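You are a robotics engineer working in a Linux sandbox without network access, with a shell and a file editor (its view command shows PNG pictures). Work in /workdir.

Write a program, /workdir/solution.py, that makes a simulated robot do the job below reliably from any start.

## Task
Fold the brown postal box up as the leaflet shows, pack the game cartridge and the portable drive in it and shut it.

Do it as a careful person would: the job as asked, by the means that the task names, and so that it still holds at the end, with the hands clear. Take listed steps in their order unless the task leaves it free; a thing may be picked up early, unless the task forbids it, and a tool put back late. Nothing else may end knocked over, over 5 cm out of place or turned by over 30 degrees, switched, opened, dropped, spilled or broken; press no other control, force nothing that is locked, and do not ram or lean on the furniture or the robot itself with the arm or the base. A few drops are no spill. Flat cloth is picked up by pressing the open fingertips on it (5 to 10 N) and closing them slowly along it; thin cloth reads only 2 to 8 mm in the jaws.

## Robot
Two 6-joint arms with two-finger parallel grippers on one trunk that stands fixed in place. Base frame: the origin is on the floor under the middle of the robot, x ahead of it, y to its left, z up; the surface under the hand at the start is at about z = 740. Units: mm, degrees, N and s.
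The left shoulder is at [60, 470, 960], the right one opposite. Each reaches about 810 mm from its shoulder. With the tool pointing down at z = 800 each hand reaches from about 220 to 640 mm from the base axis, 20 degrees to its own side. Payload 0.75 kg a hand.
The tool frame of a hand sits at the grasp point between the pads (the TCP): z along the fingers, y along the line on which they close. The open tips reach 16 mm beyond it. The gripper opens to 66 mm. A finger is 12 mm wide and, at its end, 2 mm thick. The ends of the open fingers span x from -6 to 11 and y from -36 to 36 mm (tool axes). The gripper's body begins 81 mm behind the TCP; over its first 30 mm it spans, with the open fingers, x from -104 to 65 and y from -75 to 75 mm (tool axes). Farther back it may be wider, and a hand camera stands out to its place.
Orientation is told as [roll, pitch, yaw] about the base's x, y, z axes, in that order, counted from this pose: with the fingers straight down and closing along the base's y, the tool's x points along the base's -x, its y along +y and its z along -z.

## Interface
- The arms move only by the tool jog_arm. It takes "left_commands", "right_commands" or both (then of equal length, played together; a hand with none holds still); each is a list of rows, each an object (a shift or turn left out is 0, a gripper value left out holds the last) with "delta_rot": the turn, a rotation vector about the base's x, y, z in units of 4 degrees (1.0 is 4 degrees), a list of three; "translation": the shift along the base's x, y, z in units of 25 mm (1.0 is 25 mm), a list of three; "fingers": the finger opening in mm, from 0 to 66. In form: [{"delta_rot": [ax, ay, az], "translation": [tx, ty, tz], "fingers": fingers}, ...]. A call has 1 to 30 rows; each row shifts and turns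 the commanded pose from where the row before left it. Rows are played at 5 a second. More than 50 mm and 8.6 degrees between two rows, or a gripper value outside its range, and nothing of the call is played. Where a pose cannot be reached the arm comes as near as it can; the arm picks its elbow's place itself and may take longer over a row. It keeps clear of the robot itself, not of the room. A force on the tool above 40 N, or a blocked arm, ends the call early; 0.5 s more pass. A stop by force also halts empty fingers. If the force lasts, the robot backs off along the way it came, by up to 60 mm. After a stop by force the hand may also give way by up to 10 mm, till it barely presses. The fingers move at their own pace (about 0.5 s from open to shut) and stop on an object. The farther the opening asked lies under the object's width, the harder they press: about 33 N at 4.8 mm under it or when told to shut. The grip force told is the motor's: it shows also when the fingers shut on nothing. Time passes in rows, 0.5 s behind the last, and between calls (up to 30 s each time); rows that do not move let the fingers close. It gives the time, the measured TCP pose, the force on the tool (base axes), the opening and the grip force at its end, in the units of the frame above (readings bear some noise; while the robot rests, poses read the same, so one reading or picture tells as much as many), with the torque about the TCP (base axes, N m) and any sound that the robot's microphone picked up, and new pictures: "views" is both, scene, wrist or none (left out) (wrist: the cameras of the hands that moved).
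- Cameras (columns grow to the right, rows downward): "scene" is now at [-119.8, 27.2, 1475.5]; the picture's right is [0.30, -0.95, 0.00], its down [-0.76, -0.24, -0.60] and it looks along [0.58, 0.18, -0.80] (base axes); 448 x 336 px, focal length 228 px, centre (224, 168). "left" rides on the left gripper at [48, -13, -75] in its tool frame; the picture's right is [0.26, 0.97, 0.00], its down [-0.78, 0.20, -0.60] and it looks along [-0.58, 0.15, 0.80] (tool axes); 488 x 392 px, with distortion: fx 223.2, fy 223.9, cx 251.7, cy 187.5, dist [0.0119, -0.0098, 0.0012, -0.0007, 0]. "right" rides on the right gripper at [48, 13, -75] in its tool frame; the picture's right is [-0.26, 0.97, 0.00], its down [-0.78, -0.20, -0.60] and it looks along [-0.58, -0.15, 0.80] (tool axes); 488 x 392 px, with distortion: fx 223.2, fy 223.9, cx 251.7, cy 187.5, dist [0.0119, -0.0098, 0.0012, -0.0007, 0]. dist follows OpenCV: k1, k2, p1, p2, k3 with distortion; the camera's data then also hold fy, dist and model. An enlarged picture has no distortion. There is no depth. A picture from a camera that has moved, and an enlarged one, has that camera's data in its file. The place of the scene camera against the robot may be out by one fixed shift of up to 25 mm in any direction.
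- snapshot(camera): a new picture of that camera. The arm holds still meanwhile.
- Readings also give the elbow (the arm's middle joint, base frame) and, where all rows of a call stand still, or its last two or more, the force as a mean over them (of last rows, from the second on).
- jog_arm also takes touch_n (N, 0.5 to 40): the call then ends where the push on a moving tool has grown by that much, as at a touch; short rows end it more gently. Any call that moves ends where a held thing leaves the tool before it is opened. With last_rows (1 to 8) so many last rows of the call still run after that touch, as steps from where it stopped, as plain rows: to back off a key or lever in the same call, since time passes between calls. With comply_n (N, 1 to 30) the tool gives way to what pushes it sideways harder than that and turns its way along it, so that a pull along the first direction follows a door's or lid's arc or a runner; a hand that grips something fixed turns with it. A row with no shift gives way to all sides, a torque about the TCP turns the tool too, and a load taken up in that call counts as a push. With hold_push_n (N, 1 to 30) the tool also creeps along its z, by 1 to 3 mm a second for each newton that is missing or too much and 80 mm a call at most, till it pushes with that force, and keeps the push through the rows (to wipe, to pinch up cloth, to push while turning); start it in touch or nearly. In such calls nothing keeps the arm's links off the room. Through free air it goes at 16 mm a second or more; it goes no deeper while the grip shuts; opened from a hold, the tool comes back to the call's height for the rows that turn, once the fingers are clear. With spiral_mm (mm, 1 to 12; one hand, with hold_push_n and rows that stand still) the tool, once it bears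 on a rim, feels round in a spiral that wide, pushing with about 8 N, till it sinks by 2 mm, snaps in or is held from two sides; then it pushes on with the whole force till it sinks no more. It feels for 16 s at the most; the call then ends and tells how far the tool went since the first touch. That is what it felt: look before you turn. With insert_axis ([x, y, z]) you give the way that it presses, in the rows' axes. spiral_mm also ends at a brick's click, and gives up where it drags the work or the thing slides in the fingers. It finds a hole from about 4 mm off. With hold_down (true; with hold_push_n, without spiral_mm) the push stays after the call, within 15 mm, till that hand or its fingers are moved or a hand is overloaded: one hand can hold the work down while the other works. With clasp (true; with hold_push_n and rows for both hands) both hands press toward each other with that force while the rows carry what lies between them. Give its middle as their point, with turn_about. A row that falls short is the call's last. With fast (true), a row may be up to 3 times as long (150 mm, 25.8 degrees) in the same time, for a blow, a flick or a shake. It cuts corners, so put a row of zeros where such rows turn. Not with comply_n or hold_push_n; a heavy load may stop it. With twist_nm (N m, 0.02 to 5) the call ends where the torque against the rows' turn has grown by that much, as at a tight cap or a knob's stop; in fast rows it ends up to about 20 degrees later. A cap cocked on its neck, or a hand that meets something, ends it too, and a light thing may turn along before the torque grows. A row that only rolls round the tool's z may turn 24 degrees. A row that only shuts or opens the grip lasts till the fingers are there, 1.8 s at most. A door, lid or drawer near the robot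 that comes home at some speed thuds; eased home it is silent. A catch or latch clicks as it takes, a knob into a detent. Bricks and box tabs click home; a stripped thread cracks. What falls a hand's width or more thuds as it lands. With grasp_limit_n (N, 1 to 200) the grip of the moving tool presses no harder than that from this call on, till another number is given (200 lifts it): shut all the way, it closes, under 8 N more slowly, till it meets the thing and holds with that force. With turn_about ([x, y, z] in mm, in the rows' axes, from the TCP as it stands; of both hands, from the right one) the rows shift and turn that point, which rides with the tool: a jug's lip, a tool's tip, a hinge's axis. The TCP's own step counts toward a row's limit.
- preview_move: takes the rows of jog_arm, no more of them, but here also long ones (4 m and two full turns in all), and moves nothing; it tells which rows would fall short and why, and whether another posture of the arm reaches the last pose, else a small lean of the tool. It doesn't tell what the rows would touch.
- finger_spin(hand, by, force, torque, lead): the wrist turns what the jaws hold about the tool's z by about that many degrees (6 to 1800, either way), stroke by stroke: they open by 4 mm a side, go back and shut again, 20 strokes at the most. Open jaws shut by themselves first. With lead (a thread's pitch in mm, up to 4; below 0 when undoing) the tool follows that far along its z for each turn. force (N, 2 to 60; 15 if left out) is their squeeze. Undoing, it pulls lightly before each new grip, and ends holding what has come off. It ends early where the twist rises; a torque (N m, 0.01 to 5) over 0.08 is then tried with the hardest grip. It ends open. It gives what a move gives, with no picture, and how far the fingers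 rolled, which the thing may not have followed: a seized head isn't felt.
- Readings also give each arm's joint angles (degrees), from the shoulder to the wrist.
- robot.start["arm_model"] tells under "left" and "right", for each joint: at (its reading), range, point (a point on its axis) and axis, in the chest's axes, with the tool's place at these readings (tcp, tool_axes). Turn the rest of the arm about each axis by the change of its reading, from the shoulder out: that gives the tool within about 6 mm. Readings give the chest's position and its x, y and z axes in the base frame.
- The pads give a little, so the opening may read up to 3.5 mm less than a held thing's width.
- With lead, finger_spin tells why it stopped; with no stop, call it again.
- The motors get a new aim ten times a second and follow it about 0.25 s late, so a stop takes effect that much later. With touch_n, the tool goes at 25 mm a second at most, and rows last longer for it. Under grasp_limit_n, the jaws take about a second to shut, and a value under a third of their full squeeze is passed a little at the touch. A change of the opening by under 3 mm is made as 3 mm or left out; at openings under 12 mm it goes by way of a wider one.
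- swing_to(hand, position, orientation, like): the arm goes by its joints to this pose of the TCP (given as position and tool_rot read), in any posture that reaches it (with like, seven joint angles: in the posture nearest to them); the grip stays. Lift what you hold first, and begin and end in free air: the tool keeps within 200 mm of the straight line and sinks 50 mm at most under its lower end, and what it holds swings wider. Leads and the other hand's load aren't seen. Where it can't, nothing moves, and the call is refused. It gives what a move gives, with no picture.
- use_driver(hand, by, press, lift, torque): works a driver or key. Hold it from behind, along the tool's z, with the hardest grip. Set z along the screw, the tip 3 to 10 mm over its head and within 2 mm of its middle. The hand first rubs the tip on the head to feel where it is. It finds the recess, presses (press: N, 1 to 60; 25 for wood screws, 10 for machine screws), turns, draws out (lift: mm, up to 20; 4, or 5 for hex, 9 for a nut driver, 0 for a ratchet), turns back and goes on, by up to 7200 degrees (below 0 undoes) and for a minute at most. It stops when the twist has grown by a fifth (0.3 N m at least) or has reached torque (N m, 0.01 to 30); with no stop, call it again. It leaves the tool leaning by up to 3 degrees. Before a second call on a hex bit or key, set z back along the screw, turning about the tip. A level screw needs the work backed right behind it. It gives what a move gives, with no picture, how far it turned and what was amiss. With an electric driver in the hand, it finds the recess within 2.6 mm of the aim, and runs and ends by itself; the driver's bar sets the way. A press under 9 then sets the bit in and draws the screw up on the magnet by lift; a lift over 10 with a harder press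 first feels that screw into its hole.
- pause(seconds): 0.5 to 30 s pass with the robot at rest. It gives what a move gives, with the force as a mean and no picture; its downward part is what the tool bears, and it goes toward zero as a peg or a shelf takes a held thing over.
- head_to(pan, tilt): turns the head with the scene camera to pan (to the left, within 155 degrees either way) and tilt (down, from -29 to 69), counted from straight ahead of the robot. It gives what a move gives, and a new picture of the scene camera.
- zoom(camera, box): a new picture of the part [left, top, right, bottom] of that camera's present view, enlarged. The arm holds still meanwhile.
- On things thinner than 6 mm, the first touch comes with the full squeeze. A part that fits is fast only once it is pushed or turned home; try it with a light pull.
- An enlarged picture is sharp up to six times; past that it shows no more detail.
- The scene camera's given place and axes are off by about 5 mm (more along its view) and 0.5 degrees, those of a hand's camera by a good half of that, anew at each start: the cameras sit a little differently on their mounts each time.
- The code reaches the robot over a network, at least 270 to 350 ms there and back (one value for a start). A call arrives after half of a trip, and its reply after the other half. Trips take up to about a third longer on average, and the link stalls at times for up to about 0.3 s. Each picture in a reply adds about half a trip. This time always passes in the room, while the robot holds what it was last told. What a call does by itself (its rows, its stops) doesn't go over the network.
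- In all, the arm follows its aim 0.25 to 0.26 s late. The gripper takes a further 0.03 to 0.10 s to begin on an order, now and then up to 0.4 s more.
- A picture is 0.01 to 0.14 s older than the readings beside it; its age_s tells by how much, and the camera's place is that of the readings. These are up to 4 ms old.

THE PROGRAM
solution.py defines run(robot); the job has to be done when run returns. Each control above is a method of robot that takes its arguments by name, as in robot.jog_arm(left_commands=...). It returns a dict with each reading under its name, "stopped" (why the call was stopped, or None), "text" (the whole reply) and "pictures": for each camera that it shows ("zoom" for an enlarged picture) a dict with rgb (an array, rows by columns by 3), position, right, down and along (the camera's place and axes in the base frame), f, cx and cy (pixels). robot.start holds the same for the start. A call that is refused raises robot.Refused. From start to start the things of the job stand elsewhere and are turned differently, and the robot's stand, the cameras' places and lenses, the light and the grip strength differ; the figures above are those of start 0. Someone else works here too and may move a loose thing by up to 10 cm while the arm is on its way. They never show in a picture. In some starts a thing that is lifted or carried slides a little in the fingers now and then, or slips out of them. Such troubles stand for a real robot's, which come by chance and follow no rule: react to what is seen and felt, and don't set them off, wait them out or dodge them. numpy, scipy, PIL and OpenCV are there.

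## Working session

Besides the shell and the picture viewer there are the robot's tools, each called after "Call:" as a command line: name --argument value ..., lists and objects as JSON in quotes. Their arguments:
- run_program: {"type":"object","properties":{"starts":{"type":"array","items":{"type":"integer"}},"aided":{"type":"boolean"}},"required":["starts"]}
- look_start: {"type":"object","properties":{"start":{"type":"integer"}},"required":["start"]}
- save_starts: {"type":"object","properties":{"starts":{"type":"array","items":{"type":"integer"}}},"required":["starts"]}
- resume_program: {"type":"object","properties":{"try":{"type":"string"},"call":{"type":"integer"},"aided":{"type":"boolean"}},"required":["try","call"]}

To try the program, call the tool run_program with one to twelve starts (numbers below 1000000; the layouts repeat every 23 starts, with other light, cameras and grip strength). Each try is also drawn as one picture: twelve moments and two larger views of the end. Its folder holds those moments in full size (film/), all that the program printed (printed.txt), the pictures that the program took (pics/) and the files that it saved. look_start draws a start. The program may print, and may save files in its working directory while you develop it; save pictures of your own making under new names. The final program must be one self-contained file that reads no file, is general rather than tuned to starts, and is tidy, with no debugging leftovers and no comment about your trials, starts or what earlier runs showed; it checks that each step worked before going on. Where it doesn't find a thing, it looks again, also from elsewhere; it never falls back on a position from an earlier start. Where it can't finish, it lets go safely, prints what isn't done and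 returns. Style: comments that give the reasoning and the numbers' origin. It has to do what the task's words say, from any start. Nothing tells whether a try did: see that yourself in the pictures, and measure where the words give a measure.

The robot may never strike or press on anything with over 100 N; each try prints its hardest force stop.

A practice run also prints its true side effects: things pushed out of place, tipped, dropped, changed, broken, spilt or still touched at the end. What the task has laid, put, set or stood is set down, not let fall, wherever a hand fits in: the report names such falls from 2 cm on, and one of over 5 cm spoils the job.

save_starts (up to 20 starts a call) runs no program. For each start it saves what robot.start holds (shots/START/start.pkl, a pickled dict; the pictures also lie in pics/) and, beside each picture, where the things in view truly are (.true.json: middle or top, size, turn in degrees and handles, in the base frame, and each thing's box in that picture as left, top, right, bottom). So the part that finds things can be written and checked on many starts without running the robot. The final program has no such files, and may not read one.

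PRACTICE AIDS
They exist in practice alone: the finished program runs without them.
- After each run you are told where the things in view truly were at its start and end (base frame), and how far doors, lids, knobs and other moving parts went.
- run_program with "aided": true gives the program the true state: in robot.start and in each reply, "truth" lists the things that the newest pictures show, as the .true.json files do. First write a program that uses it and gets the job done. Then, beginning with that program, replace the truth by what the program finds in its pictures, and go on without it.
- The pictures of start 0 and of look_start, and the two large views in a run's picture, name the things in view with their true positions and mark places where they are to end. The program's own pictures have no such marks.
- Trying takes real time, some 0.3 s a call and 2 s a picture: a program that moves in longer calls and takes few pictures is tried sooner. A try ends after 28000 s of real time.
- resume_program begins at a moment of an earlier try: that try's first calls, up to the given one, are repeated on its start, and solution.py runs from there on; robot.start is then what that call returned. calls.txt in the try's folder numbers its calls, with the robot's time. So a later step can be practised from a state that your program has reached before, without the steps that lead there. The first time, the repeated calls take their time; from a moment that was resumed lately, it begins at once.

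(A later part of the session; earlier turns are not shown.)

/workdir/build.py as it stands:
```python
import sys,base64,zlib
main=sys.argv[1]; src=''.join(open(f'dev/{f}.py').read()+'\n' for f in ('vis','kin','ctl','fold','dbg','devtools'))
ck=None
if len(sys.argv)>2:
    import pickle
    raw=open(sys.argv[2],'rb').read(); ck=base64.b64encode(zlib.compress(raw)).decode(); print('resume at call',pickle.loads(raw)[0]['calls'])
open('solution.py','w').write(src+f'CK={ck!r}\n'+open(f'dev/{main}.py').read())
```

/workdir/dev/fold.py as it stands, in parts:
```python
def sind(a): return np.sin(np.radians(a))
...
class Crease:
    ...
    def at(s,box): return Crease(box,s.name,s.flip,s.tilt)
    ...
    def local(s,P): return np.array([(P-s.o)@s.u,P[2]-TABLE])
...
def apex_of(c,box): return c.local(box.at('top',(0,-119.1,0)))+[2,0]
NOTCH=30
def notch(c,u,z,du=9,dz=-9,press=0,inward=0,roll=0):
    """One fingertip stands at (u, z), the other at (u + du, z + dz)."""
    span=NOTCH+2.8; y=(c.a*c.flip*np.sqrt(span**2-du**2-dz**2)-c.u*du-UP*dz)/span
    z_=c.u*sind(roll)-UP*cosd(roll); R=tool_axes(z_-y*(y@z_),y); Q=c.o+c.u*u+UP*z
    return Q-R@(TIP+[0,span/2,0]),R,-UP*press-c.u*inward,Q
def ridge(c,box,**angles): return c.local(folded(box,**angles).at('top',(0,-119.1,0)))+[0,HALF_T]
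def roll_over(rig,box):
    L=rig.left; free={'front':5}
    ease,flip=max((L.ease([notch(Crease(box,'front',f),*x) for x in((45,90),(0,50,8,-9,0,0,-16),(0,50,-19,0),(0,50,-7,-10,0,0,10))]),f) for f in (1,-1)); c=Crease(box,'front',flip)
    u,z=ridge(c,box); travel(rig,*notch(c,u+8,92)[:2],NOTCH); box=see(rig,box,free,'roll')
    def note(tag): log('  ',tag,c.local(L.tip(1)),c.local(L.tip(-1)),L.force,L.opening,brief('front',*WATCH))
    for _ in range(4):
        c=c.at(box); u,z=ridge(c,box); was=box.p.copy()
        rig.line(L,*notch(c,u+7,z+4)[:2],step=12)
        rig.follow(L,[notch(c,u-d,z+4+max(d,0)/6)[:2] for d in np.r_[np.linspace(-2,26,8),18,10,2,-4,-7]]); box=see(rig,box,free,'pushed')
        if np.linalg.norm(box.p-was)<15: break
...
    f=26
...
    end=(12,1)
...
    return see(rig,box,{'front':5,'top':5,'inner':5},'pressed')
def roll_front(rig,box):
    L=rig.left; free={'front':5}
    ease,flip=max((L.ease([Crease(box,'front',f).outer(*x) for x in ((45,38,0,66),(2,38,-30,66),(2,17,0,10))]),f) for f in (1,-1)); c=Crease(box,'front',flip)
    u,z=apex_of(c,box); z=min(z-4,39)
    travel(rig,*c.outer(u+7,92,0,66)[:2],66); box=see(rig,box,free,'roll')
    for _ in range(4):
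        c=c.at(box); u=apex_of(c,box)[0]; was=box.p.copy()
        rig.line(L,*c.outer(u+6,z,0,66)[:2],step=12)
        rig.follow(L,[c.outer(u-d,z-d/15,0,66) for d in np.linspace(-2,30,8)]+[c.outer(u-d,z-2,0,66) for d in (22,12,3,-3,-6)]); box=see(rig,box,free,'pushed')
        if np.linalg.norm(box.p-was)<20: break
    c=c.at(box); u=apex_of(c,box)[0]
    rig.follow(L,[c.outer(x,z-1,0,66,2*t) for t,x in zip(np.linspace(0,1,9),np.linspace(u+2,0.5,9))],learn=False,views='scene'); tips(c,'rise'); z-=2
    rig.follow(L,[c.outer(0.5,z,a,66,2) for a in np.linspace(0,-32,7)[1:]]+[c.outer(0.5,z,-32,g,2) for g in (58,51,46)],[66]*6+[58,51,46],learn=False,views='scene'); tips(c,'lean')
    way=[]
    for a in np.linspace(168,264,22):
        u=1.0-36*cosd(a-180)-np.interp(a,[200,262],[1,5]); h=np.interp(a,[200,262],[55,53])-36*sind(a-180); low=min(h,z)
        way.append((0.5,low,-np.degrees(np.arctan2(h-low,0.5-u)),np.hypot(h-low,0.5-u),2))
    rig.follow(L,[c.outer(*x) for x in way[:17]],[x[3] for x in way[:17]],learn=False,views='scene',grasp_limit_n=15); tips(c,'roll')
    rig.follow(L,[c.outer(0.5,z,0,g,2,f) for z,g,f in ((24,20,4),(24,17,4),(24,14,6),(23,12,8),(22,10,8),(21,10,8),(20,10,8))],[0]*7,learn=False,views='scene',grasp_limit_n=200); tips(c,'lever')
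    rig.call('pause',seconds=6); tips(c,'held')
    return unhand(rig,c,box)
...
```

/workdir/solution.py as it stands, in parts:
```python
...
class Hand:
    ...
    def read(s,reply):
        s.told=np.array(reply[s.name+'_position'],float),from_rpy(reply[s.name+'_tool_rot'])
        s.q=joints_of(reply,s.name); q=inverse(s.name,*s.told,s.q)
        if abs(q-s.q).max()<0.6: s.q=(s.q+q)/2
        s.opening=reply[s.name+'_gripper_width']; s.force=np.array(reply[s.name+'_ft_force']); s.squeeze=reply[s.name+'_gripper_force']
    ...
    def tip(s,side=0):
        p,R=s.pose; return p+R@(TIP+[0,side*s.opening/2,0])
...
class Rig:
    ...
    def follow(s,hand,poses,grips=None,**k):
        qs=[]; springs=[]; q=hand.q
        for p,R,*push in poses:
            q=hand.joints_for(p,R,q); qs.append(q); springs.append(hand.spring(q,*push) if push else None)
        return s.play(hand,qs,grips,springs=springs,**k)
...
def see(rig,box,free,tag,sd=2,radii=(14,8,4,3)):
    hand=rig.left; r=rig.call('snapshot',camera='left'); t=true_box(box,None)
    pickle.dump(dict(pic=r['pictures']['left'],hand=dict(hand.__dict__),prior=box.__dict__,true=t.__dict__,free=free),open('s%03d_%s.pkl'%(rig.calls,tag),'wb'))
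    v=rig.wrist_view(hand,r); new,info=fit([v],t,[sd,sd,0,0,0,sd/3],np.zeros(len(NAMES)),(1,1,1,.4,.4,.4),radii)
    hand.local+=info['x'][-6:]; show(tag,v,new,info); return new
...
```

```bash
cd /workdir && cut -c1-230 runs/061_start16/log.txt | sed -n '/see roll/,$p'
```

```text
[250] see roll 165 0.61 [410.2 355.5] -6.1 | T (410,355,742,-6,t0) inner=92.7 top=12.0 front=42.0 side+=84.6 side-=85.3 back ear+=87.6 back ear-=87.7 
[253] see pushed 103 1.00 [412.5 375.7] -6.1 | T (414,374,741,-6,t0) top=11.9 inner=92.7 front=42.0 side+=84.6 side-=85.3 back ear+=87.6 
[256] see pushed 121 0.98 [413.8 375.9] -5.9 | T (415,375,742,-6,t0) inner=92.6 top=11.9 front=42.0 side-=85.3 side+=84.5 back ear+=87.6 
[257]    rise A -64.6,35.6 B 1.3,35.1 ln -0.4 F 7,-3 g 65.9 0.1 (417,375,742,-6,t0) inner=92.6 top=11.9 front=90.5 side-=85.3 side+=84.5 
[258]    lean A -39.4,60.9 B 0.1,35.8 ln -32.4 F -1,3 g 46.8 1.5 (419,375,742,-5,t1) top=11.9 inner=92.6 front=90.6 side-=85.2 side+=84.5 
[259]    roll A -21.2,31.0 B 1.7,30.8 ln -0.3 F 2,16 g 22.9 10.8 (418,375,741,-5,t0) top=20.4 inner=121.4 front=90.0 side-=85.5 side+=85.2 
[260]    lever A -11.8,27.1 B 1.0,27.0 ln -0.6 F -0,21 g 12.8 26.5 (418,375,741,-5,t0) top=40.4 inner=125.2 front=90.5 side-=86.9 side+=86.9 
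[261]    held A -7.3,24.5 B 0.9,24.4 ln -0.4 F 3,16 g 8.2 26.0 
[263] see rolled 171 0.81 [419.3 375.7] -5.2 | T (419,375,742,-5,t0) inner=88.0 top=28.6 front=52.5 side-=85.8 side+=85.7 back ear-=87.7 back ear+=87.6 
[263] RES front 52.50 28.60 88.00
[268] see roll 283 0.77 [420.4 373.4] -5.1 | T (419,375,742,-5,t0) top=28.6 inner=88.0 front=52.5 side+=85.7 side-=85.8 back ear+=87.6 back ear-=87.7 
[271] see pushed 251 0.74 [421.8 374.4] -4.7 | T (421,376,742,-5,t0) top=28.6 inner=84.7 front=52.2 side+=84.9 side-=85.5 back ear+=87.6 back ear-=87.7 
[272]    upright [-2.9 53.6] [ 7.9 45.3] [ 6.1 -3.4  5.2] 40.10 (430,378,741,-2,t0) top=32.0 inner=83.7 front=80.9 side+=84.9 side-=85.3 
[273]    swapped [-16.   50.5] [-35.3  49.2] [-9.3  1.3 13.4] 40.50 (429,377,741,-3,t0) top=53.1 inner=92.3 front=90.6 side+=86.3 side-=86.3 
[274]    in [-40.8  30.9] [-50.8  22.2] [-7.3  1.   4.2] 39.90 (429,377,741,-3,t0) inner=96.6 top=34.1 front=84.1 side+=87.3 side-=87.3 
[275]    in [-45.7  26.8] [-48.8  17.5] [-9.   1.5  3.5] 39.90 (429,377,741,-3,t0) inner=97.3 front=83.4 top=32.8 side+=87.6 side-=87.6 
[276]    home 28 [-49.8  21.2] [-52.1  11.9] [-3.8 -0.4  2.8] 39.90 (429,377,741,-3,t0) inner=89.2 front=52.8 side+=86.6 top=28.7 side-=86.5 
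[277]    home 32 [-53.9  17.8] [-55.7   9.1] [-1.4  0.3  3. ] 39.90 (429,377,741,-3,t0) inner=89.2 front=52.8 side+=86.6 top=28.7 side-=86.5 
[278]    home 36 [-58.8  14.3] [-60.1   5.6] [ 1.1 -1.3  3.2] 39.90 (429,377,741,-3,t0) inner=89.2 side+=86.6 front=52.8 top=28.7 side-=86.5 
[279]    home 40 [-63.8  10.5] [-64.6   1.8] [1.9 0.6 3. ] 39.90 (429,377,741,-3,t0) side+=86.6 inner=89.2 front=52.8 top=28.7 side-=86.5 
[281] see pressed 258 0.51 [429.5 357.9] -1.8 | T (429,358,742,-2,t0) inner=83.6 top=27.5 front ear+=86.5 side+=84.9 side-=85.7 back ear-=87.7 
[281] RES front 52.20 27.50 83.60
[283] see roll 245 0.80 [430.6 358.9] -1.5 | T (429,358,742,-2,t0) inner=83.6 top=27.5 front=43.9 side+=84.9 side-=85.7 back ear+=87.6 back ear-=87.7 
[286] see pushed 238 0.77 [429.7 377.2] 0.2 | T (429,378,741,0,t0) top=27.6 inner=83.7 front=46.3 side+=84.8 side-=85.6 back ear+=87.6 back ear-=87.7 
[289] see pushed 245 0.73 [430.7 378.4] 0.7 | T (430,379,742,1,t0) top=27.6 inner=83.7 front=52.3 side+=84.8 side-=85.6 back ear+=87.6 back ear-=87.7 
[290]    upright [-4.3 54.2] [ 6.2 45.9] [ 2.1 -3.1  3.2] 39.90 (430,379,741,1,t0) top=27.6 inner=83.7 front=88.3 side+=84.5 side-=85.5 
[291]    swapped [-10.2  52.8] [-29.3  51.9] [-8.  -0.5 14.4] 40.70 (430,380,741,0,t0) top=43.2 inner=83.7 front=90.7 side+=84.5 side-=85.4 
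[292]    in [-14.4  50.7] [-23.9  42.8] [-8.9 -7.9 26.7] 41.80 (430,380,741,0,t0) top=53.0 inner=79.5 front=90.8 side+=85.5 side-=85.5 
[293]    in [-46.3  26. ] [-49.1  17.3] [-8.8  0.8  3.3] 39.90 (428,379,742,0,t0) inner=87.5 side+=84.9 front=52.4 top=28.6 side-=85.8 
[294]    home 28 [-50.8  20.8] [-53.   11.8] [-6.3  1.7  2.8] 39.90 (428,379,742,0,t0) inner=87.5 side+=84.9 front=52.4 top=28.6 side-=85.8 
[295]    home 32 [-55.   17.6] [-56.7   9.3] [-0.3 -0.7  3.1] 39.90 (428,379,742,0,t0) side+=84.9 inner=87.5 front=52.4 top=28.6 side-=85.8 
[296]    home 36 [-61.1  13.6] [-62.1   5.1] [-3.8  0.7  2.7] 39.90 (428,379,742,0,t0) side+=84.9 inner=87.5 front=52.4 top=28.6 side-=85.8 
[297]    home 40 [-65.5  10.8] [-66.    2.5] [-1.7  0.2  3.3] 39.90 (428,379,742,0,t0) side+=84.9 inner=87.5 front=52.4 top=28.6 side-=85.8 
[299] see pressed 256 0.76 [428.6 363.2] 0.2 | T (429,362,742,0,t0) inner=83.6 top=27.5 front ear+=86.9 front=43.6 side+=84.8 side-=85.7 back ear-=87.7 
[299] RES front 43.60 27.50 83.60
[299] CHECKPOINT rolled 299
```

```bash
cd /workdir && python3 - <<'E'
s=open('dev/fold.py').read()
s=s.replace('NOTCH=40','NOTCH=30')
a=s.index("    c=c.at(box); top=box['top']; at=lambda"); b=s.index('def roll_front(')
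s=s[:a]+'''    c=c.at(box); top=box['top']; at=lambda t:ridge(c,box,front=91,top=t)+[1.5,0]
    way=[notch(c,*ridge(c,box,front=box['front']+t*(91-box['front']))+[1.5*t,3-3*t],8,-9,3*t,2*t,-16*t) for t in np.linspace(0,1,10)]
    rig.follow(L,way+[notch(c,*at(top),8,-9,f,2.5,-16) for f in (6,9)],learn=False,views='scene'); note('upright')
    def press(t,f,tilt,du=12,dz=1): return notch(c,*at(t),du,dz,f,0.8*f*sind(tilt)+1,-tilt)
    fell=lambda:c.local(L.tip(1))[1]<43
    for part in (((top,10,16,10,-6),(top+2,12,16,12,-2),(top+5,15,16),(top+10,18,16),(top+15,20,16),(top+20,22,16),(top+20,22,16)),((60,24,14),(65,25,12),(70,26,10),(70,26,10),(70,26,10))):
        rig.follow(L,[press(*x) for x in part],learn=False,views='scene'); note('press')
    f=26
    for tilt in (7,4,2):
        if fell(): break
        f+=np.clip(35-np.linalg.norm(L.force),0,3); rig.follow(L,[press(88-tilt,f,tilt)]*8,learn=False,views='scene'); note('home %.0f'%f)
    end=(12,1)
    if not fell() and not any('click' in str(x) for x in rig.last.values() if isinstance(x,str)):
        for part in (((6,3,2,0),(0,3,2,0),(-6,3,2,0),(-12,2,1,0),(-17,0,0,0),(-19,-4,0,1),(-18,-8,0,2)),((-15,-10,-2,3),(-12,-10,-5,3),(-10,-10,-8,3),(-10,-10,-8,3)),((-8,-10,-10,2),(-7,-10,-10,0))+((-7,-10,-10,0),)*4):
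            if fell(): break
            rig.follow(L,[notch(c,*at(88),du,dz,f-less,0,-tilt) for du,dz,tilt,less in part],learn=False,views='scene'); note('in'); end=(-14,-3)
    rig.follow(L,[notch(c,*at(85),*end,g,g/12) for g in (14,7,2)]+[notch(c,*x,end[0],2) for x in ((-4,57),(4,60),(16,61),(28,64),(36,75),(36,92))],learn=False)
    return see(rig,box,{'front':5,'top':5,'inner':5},'pressed')
'''+s[b:]
s=s.replace("(0,50,9,-9,0,0,-10),(0,50,-24,0),(0,50,-6,-11,0,0,16))","(0,50,8,-9,0,0,-16),(0,50,-19,0),(0,50,-7,-10,0,0,10))")
open('dev/fold.py','w').write(s)
E
python3 build.py p5 runs/052_start16/ck_front.pkl && python3 -m py_compile solution.py; grep -h SOUND runs/0[56]*/log.txt | sort | uniq -c | sort -rn | head -5
```

```text
resume at call 209
```

Call:
resume_program --try "runs/052_start16" --call 209 --aided true

```text
start 16: the program ran to its end; ended at 649 s after 92 calls; force stops 1, the hardest at 40 N; side effects: none; picture: runs/062_start16/film.png
truly, at the start (base frame, mm): brown postal box middle [317.0, 251.0, 741.0], turned -84.0 degrees; game cartridge middle [335.0, 34.0, 748.0], turned -109.0 degrees; brown postal box inside top [319.0, 251.0, 743.0], turned -84.0 degrees; portable drive middle [608.0, 94.0, 748.0], turned 127.0 degrees; brown postal box left side middle [306.0, 361.0, 741.0], turned to 0.0 degrees (shut 90.0, open 0.0); brown postal box left back ear middle [394.0, 369.0, 741.0], turned to 0.0 degrees (shut 90.0, open 0.0); left lock ring middle [439.0, -820.0, 774.0], turned -90.0 degrees; new stick module middle [439.0, -820.0, 775.0], turned -89.0 degrees; brown postal box left front ear middle [217.0, 352.0, 741.0], turned to -0.0 degrees (shut 90.0, open 0.0); brown postal box left lid wing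 middle [481.0, 367.0, 741.0], turned to 0.0 degrees (shut 90.0, open 0.0); gamepad faceplate middle [445.0, -840.0, 776.0], turned -90.0 degrees; modular gamepad shell middle [428.0, -840.0, 761.0], turned -90.0 degrees; right lock ring middle [439.0, -860.0, 774.0], turned -90.0 degrees; right stick module middle [439.0, -860.0, 775.0], turned -91.0 degrees; brown postal box back wall middle [405.0, 259.0, 741.0], turned to -0.0 degrees (shut 90.0, open 0.0); brown postal box front wall middle [229.0, 242.0, 741.0], turned to -0.0 degrees (shut 90.0, open 0.0)
truly, at the end (base frame, mm): brown postal box middle [424.0, 379.0, 742.0], turned 0.0 degrees; game cartridge middle [335.0, 34.0, 748.0], turned -109.0 degrees; brown postal box inside top [424.0, 381.0, 743.0], turned 0.0 degrees; portable drive middle [608.0, 94.0, 748.0], turned 127.0 degrees; brown postal box inner wall middle [424.0, 309.0, 791.0], turned to 77.8 degrees (shut 90.0, open 0.0); brown postal box wall top middle [425.0, 286.0, 783.0], turned to 38.8 degrees (shut 90.0, open 0.0); brown postal box right front ear middle [484.0, 317.0, 768.0], turned to 86.0 degrees (shut 90.0, open 0.0); brown postal box front wall middle [425.0, 300.0, 761.0], turned to 52.8 degrees (shut 90.0, open 0.0); brown postal box right side middle [512.0, 380.0, 766.0], turned to 85.9 degrees (shut 90.0, open 0.0); brown postal box right back ear middle [485.0, 441.0, 767.0], turned to 87.6 degrees (shut 90.0, open 0.0); brown postal box left side middle [336.0, 378.0, 766.0], turned to 85.8 degrees (shut 90.0, open 0.0); brown postal box left back ear middle [362.0, 440.0, 767.0], turned to 87.7 degrees (shut 90.0, open 0.0); brown postal box back wall middle [423.0, 467.0, 742.0], turned to -0.0 degrees (shut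 90.0, open 0.0); brown postal box lid middle [422.0, 550.0, 742.0], turned to 0.0 degrees (shut 90.0, open 0.0); brown postal box right lid wing middle [522.0, 554.0, 742.0], turned to 0.6 degrees (shut 90.0, open 0.0); brown postal box left lid wing middle [323.0, 552.0, 742.0], turned to 0.5 degrees (shut 90.0, open 0.0)
truly, parts that move: brown postal box left side turns from 90 (shut) to 0 (open) degrees: 0 at the start, 0 to 88.9 on the way, 85.8 at the end; brown postal box left back ear turns from 90 (shut) to 0 (open) degrees: 0 at the start, 0 to 87.8 on the way, 87.7 at the end; brown postal box left front ear turns from 90 (shut) to 0 (open) degrees: -0 at the start, -0 to 89.1 on the way, 88.5 at the end; brown postal box left lid wing turns from 90 (shut) to 0 (open) degrees: 0 at the start, 0 to 0.5 on the way, 0.5 at the end; brown postal box back wall turns from 90 (shut) to 0 (open) degrees: -0 at the start, -1 to 0.8 on the way, -0 at the end; brown postal box front wall turns from 90 (shut) to 0 (open) degrees: -0 at the start, -0 to 90.8 on the way, 52.8 at the end; brown postal box inner wall turns from 90 (shut) to 0 (open) degrees: 88 at the start, 77 to 155 on the way, 77.8 at the end; brown postal box right front ear turns from 90 (shut) to 0 (open) degrees: 88.9 at the start, 86 to 89.1 on the way, 86 at the end
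```

```bash
cd /workdir && cut -c1-230 runs/062_start16/log.txt | sed -n '/lever/,$p'
```

```text
[260]    lever A -13.0,27.7 B 0.9,27.6 ln -0.5 F 1,22 g 13.9 18.5 (414,375,741,-6,t0) top=38.1 inner=124.8 front=90.5 side-=86.8 side+=86.8 
[261]    held A -7.4,24.4 B 0.8,24.4 ln -0.3 F 3,15 g 8.2 26.7 
[263] see rolled 173 0.88 [415.7 374.8] -6.1 | T (416,374,741,-6,t0) inner=88.0 top=28.5 front=52.5 side-=85.8 side+=85.5 back ear-=87.7 back ear+=87.6 
[263] RES front 52.50 28.50 88.00
[268] see roll 216 0.77 [417.  372.5] -6.0 | T (416,374,741,-6,t0) top=28.5 inner=88.0 front=52.5 side-=85.8 back ear+=87.6 back ear-=87.7 
[271] see pushed 194 0.75 [427.9 375.2] -3.3 | T (427,377,741,-3,t0) top=28.5 inner=86.1 front=52.3 side+=84.9 side-=85.7 back ear+=87.6 back ear-=87.7 
[272]    upright [-3.9 59.8] [ 3.4 52.1] [ 2.8 -4.5 13.6] 28.80 (428,377,741,-3,t0) top=32.2 inner=79.7 front=84.3 side+=88.5 side-=85.4 
[273]    press [-18.6  52.2] [-8.3 52.6] [ 1.  -3.9 13.6] 30.00 (428,377,741,-3,t0) top=42.0 inner=88.9 front=90.1 side+=85.0 side-=85.5 
[274]    press [-19.   51.7] [-8.7 52.4] [ 2.5 -3.1 17.6] 29.80 (428,377,741,-3,t0) top=43.3 inner=88.9 front=90.6 side+=85.0 side-=85.5 
[275]    home 29 [-17.9  51.3] [-7.4 52. ] [-2.4 -0.1 21.2] 29.80 (429,377,742,-3,t0) top=47.6 inner=88.4 front=88.8 side+=85.2 side-=85.5 
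[276]    home 32 [-15.5  50.8] [-4.7 51.7] [ 1.2 -2.  24.4] 29.80 (429,377,743,-3,t1) top=49.9 inner=83.7 front=86.9 side+=85.4 side-=85.5 
[277]    home 35 [-14.4  50.9] [-3.5 51.8] [-5.7  1.2 26.7] 30.00 (429,377,744,-3,t2) top=50.4 inner=81.0 front=86.5 side+=85.5 side-=85.5 
[278]    in [-35.3  22.4] [-50.5  16.9] [-8.1  0.9  2.8] 30.00 (423,351,742,-2,t0) side+=87.0 inner=89.0 front=53.1 side-=87.0 top=29.4 
[280] see pressed 241 0.77 [423.4 351.1] -2.2 | T (423,351,742,-2,t0) inner=89.0 top=29.4 front=53.1 front ear+=86.5 side+=87.0 side-=87.0 back ear-=87.7 
[280] RES front 53.10 29.40 89.00
[284] see roll 217 0.80 [424.1 350.6] -1.9 | T (423,351,742,-2,t0) top=29.4 inner=89.0 front=53.1 side+=87.0 side-=87.0 back ear+=87.6 back ear-=87.7 
[287] see pushed 168 0.82 [425.1 370.6] 0.2 | T (424,371,742,0,t0) top=29.4 inner=89.0 front=53.0 side+=87.0 side-=87.0 back ear+=87.6 back ear-=87.7 
[290] see pushed 172 0.67 [424.5 379.4] 0.2 | T (424,379,742,0,t0) top=29.4 inner=86.4 front=52.3 side+=84.9 side-=85.8 back ear+=87.6 back ear-=87.7 
[291]    upright [-3.3 54.3] [ 4.5 46.3] [ 0.1 -2.6  6. ] 30.00 (426,379,741,1,t0) top=28.4 inner=83.2 front=90.6 side+=84.9 side-=85.5 
[292]    press [-7.5 53.8] [ 2.6 54.6] [ 7.2 -9.  13.8] 29.20 (425,379,741,1,t0) top=46.7 inner=82.7 front=90.8 side+=84.9 side-=85.4 
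[293]    press [-7.5 53.4] [ 2.8 54.3] [ 5.2 -8.8 18.1] 29.40 (425,380,741,1,t0) top=49.0 inner=82.0 front=90.8 side+=85.2 side-=85.5 
[294]    home 29 [-7.9 52.8] [ 2.7 53.8] [ 4.7 -7.1 22.7] 29.40 (425,380,741,1,t0) top=52.8 inner=80.0 front=90.7 side+=85.6 side-=85.6 
[295]    home 32 [-7.9 52.4] [ 3.2 53.3] [ 5.2 -6.9 25.5] 29.80 (425,379,741,1,t0) top=56.3 inner=78.0 front=90.7 side+=86.0 side-=86.0 
[296]    home 35 [-8.1 52.5] [ 2.7 53.5] [ 1.1 -3.1 28.3] 29.40 (425,379,741,1,t0) top=59.3 inner=77.0 front=90.7 side+=86.3 side-=86.3 
[297]    in [-8.3 49.4] [-23.6  44.1] [-14.3  -4.7  35.5] 32.50 (425,379,741,1,t0) top=86.5 inner=77.0 front=88.9 side+=88.9 side-=88.9 
[298] RES halted stopped in row 3 (left hand): the force on the tool passed its limit at 40 N (the readings are from after the stop); the commanded pose is now the measured one
[301] see halted 319 0.86 [424.1 380. ] 0.7 | T (424,379,742,0,t0) inner=77.8 top=38.8 front ear+=86.0 front=52.8 side+=85.9 back ear+=87.6 side-=85.8 back ear-=87.7 
[301] RES front 52.80 38.80 77.80
[301] CHECKPOINT rolled 301
```

```bash
cd /workdir && ls && wc -l dev/*.py && cat build.py && cat dev/p5.py && cat dev/p1.py
```

```text
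__pycache__
build.py
cal20.pkl
dev
feas.py
geo.py
last.sh
log.txt
mont.py
pics
runs
shots
solution.py
start0
t.py
tab.py
u.py
    41 dev/base.py
   145 dev/ctl.py
    13 dev/dbg.py
    98 dev/devtools.py
    24 dev/e1.py
    20 dev/e2.py
    22 dev/e3.py
   335 dev/fold.py
    97 dev/fold_045.py
   150 dev/fold_049.py
   262 dev/fold_050.py
   284 dev/fold_052.py
    70 dev/fold_old.py
    32 dev/kin.py
    30 dev/p1.py
    22 dev/p2.py
    40 dev/p3.py
    27 dev/p4.py
    24 dev/p5.py
    29 dev/u.py
   242 dev/vis.py
  2007 total
import sys,base64,zlib
main=sys.argv[1]; src=''.join(open(f'dev/{f}.py').read()+'\n' for f in ('vis','kin','ctl','fold','dbg','devtools'))
ck=None
if len(sys.argv)>2:
    import pickle
    raw=open(sys.argv[2],'rb').read(); ck=base64.b64encode(zlib.compress(raw)).decode(); print('resume at call',pickle.loads(raw)[0]['calls'])
open('solution.py','w').write(src+f'CK={ck!r}\n'+open(f'dev/{main}.py').read())
LIMIT=1200
def upright(rig,box,name):
    L=rig.left; flip=max((L.ease([wall_pose(box,name,f)]),f) for f in (1,-1))[1]
    travel(rig,*wall_pose(box,name,flip,75),36); c=Crease(box,name)
    for z in (52,27): rig.line(L,*wall_pose(box,name,flip,z),step=9)
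    rig.follow(L,[wall_pose(box,name,flip)]*3,[0]*3,grasp_limit_n=25)
    rig.follow(L,[wall_pose(box,name,flip,z) for z in (27,27,27,40,58,75)],[36]*6,grasp_limit_n=200)
    return see(rig,box,{name:5},'upright')
def run(robot):
    global see
    rig,ex=begin(robot); box=ex['box']; items=ex['items']; L=rig.left
    latched=lambda b:b['top']>75 and b['front']+b['top']+b['inner']>260
    WATCH[:]=['top','inner','front ear-','front ear+','side-','side+']
    try:
        box=upright(rig,box,'side+')
        box=flatten(rig,box); box['top']=11.5
        box=raise_panel(rig,box,'front',43)
        for step in (roll_front,roll_over,roll_over):
            try: box=step(rig,box)
            except Halted as e: box=recover(rig,box,e)
            log('RES front',box['front'],box['top'],box['inner'])
            if latched(box): break
        checkpoint('rolled',box=box,items=items); WATCH[:]=[]
    except Halted as e: say('HALT',e)
LIMIT=2300
def run(robot):
    items={n:true_item(n,robot.start['truth']) for n in ('game cartridge','portable drive')} if not CK else None
    rig,ex=begin(robot); box=ex['box']; L=rig.left
    latched=lambda b:b['top']>75 and b['front']+b['top']+b['inner']>260
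    try:
        names=sorted(('side-','side+'),key=lambda n:-(lambda c,e:min(e,12)-abs(c.tilt)*0.6+2*(n=='side-'))(*best_crease(L,box,n,-6,45,0.6)))
        box=raise_panel(rig,box,names[0],79); box=drag(rig,box,Box(385,335,-72))
        box=raise_panel(rig,box,names[1],79); goal=Box(412,305,-42); box=drag(rig,box,goal)
        checkpoint('sides',box=box)
        for name in ('front ear-','back ear-','back ear+','front ear+'): box=fold_ear(rig,box,name,150 if name[0]=='f' else 160)
        box=drag(rig,box,goal); checkpoint('ears',box=box); WATCH[:]=['inner']
        box=raise_panel(rig,box,'top',82); checkpoint('vee',box=box); WATCH[:]=['top','inner','front ear-','front ear+','side-']
        box=raise_panel(rig,box,'front',14.9); box=drag(rig,box,Box(410,335,0)); checkpoint('front',box=box,items=items)
        for step in (roll_front,press_top,lambda r,b:resqueeze(r,b,18,26),lambda r,b:press_top(r,b,30,3)):
            try: box=step(rig,box)
            except Halted as e: box=recover(rig,box,e)
            log('RES front',box['front'],box['top'],box['inner'])
            if latched(box): break
        checkpoint('rolled',box=box,items=items); WATCH[:]=[]
        box=drag(rig,box,Box(392,295,-47))
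        for name,rest in (('wing-',74),('wing+',74),('flap',94)): box=raise_panel(rig,box,name,rest)
        box=drag(rig,box,Box(400,265,-10)); checkpoint('flaps',box=box,items=items)
        box=raise_back(rig,box); checkpoint('back',box=box,items=items)
        for (name,item),across in zip(sorted(items.items(),key=lambda x:np.hypot(x[1][0]-60,x[1][1]-470)),(-33,33)):
            box=pack(rig,box,name,item,54 if name[0]=='g' else 50,across)
        checkpoint('packed',box=box)
        box=crease_lid(rig,box); checkpoint('lifted',box=box)
        box=shut_lid(rig,box); checkpoint('shut',box=box)
    except Halted as e: say('HALT',e)
```

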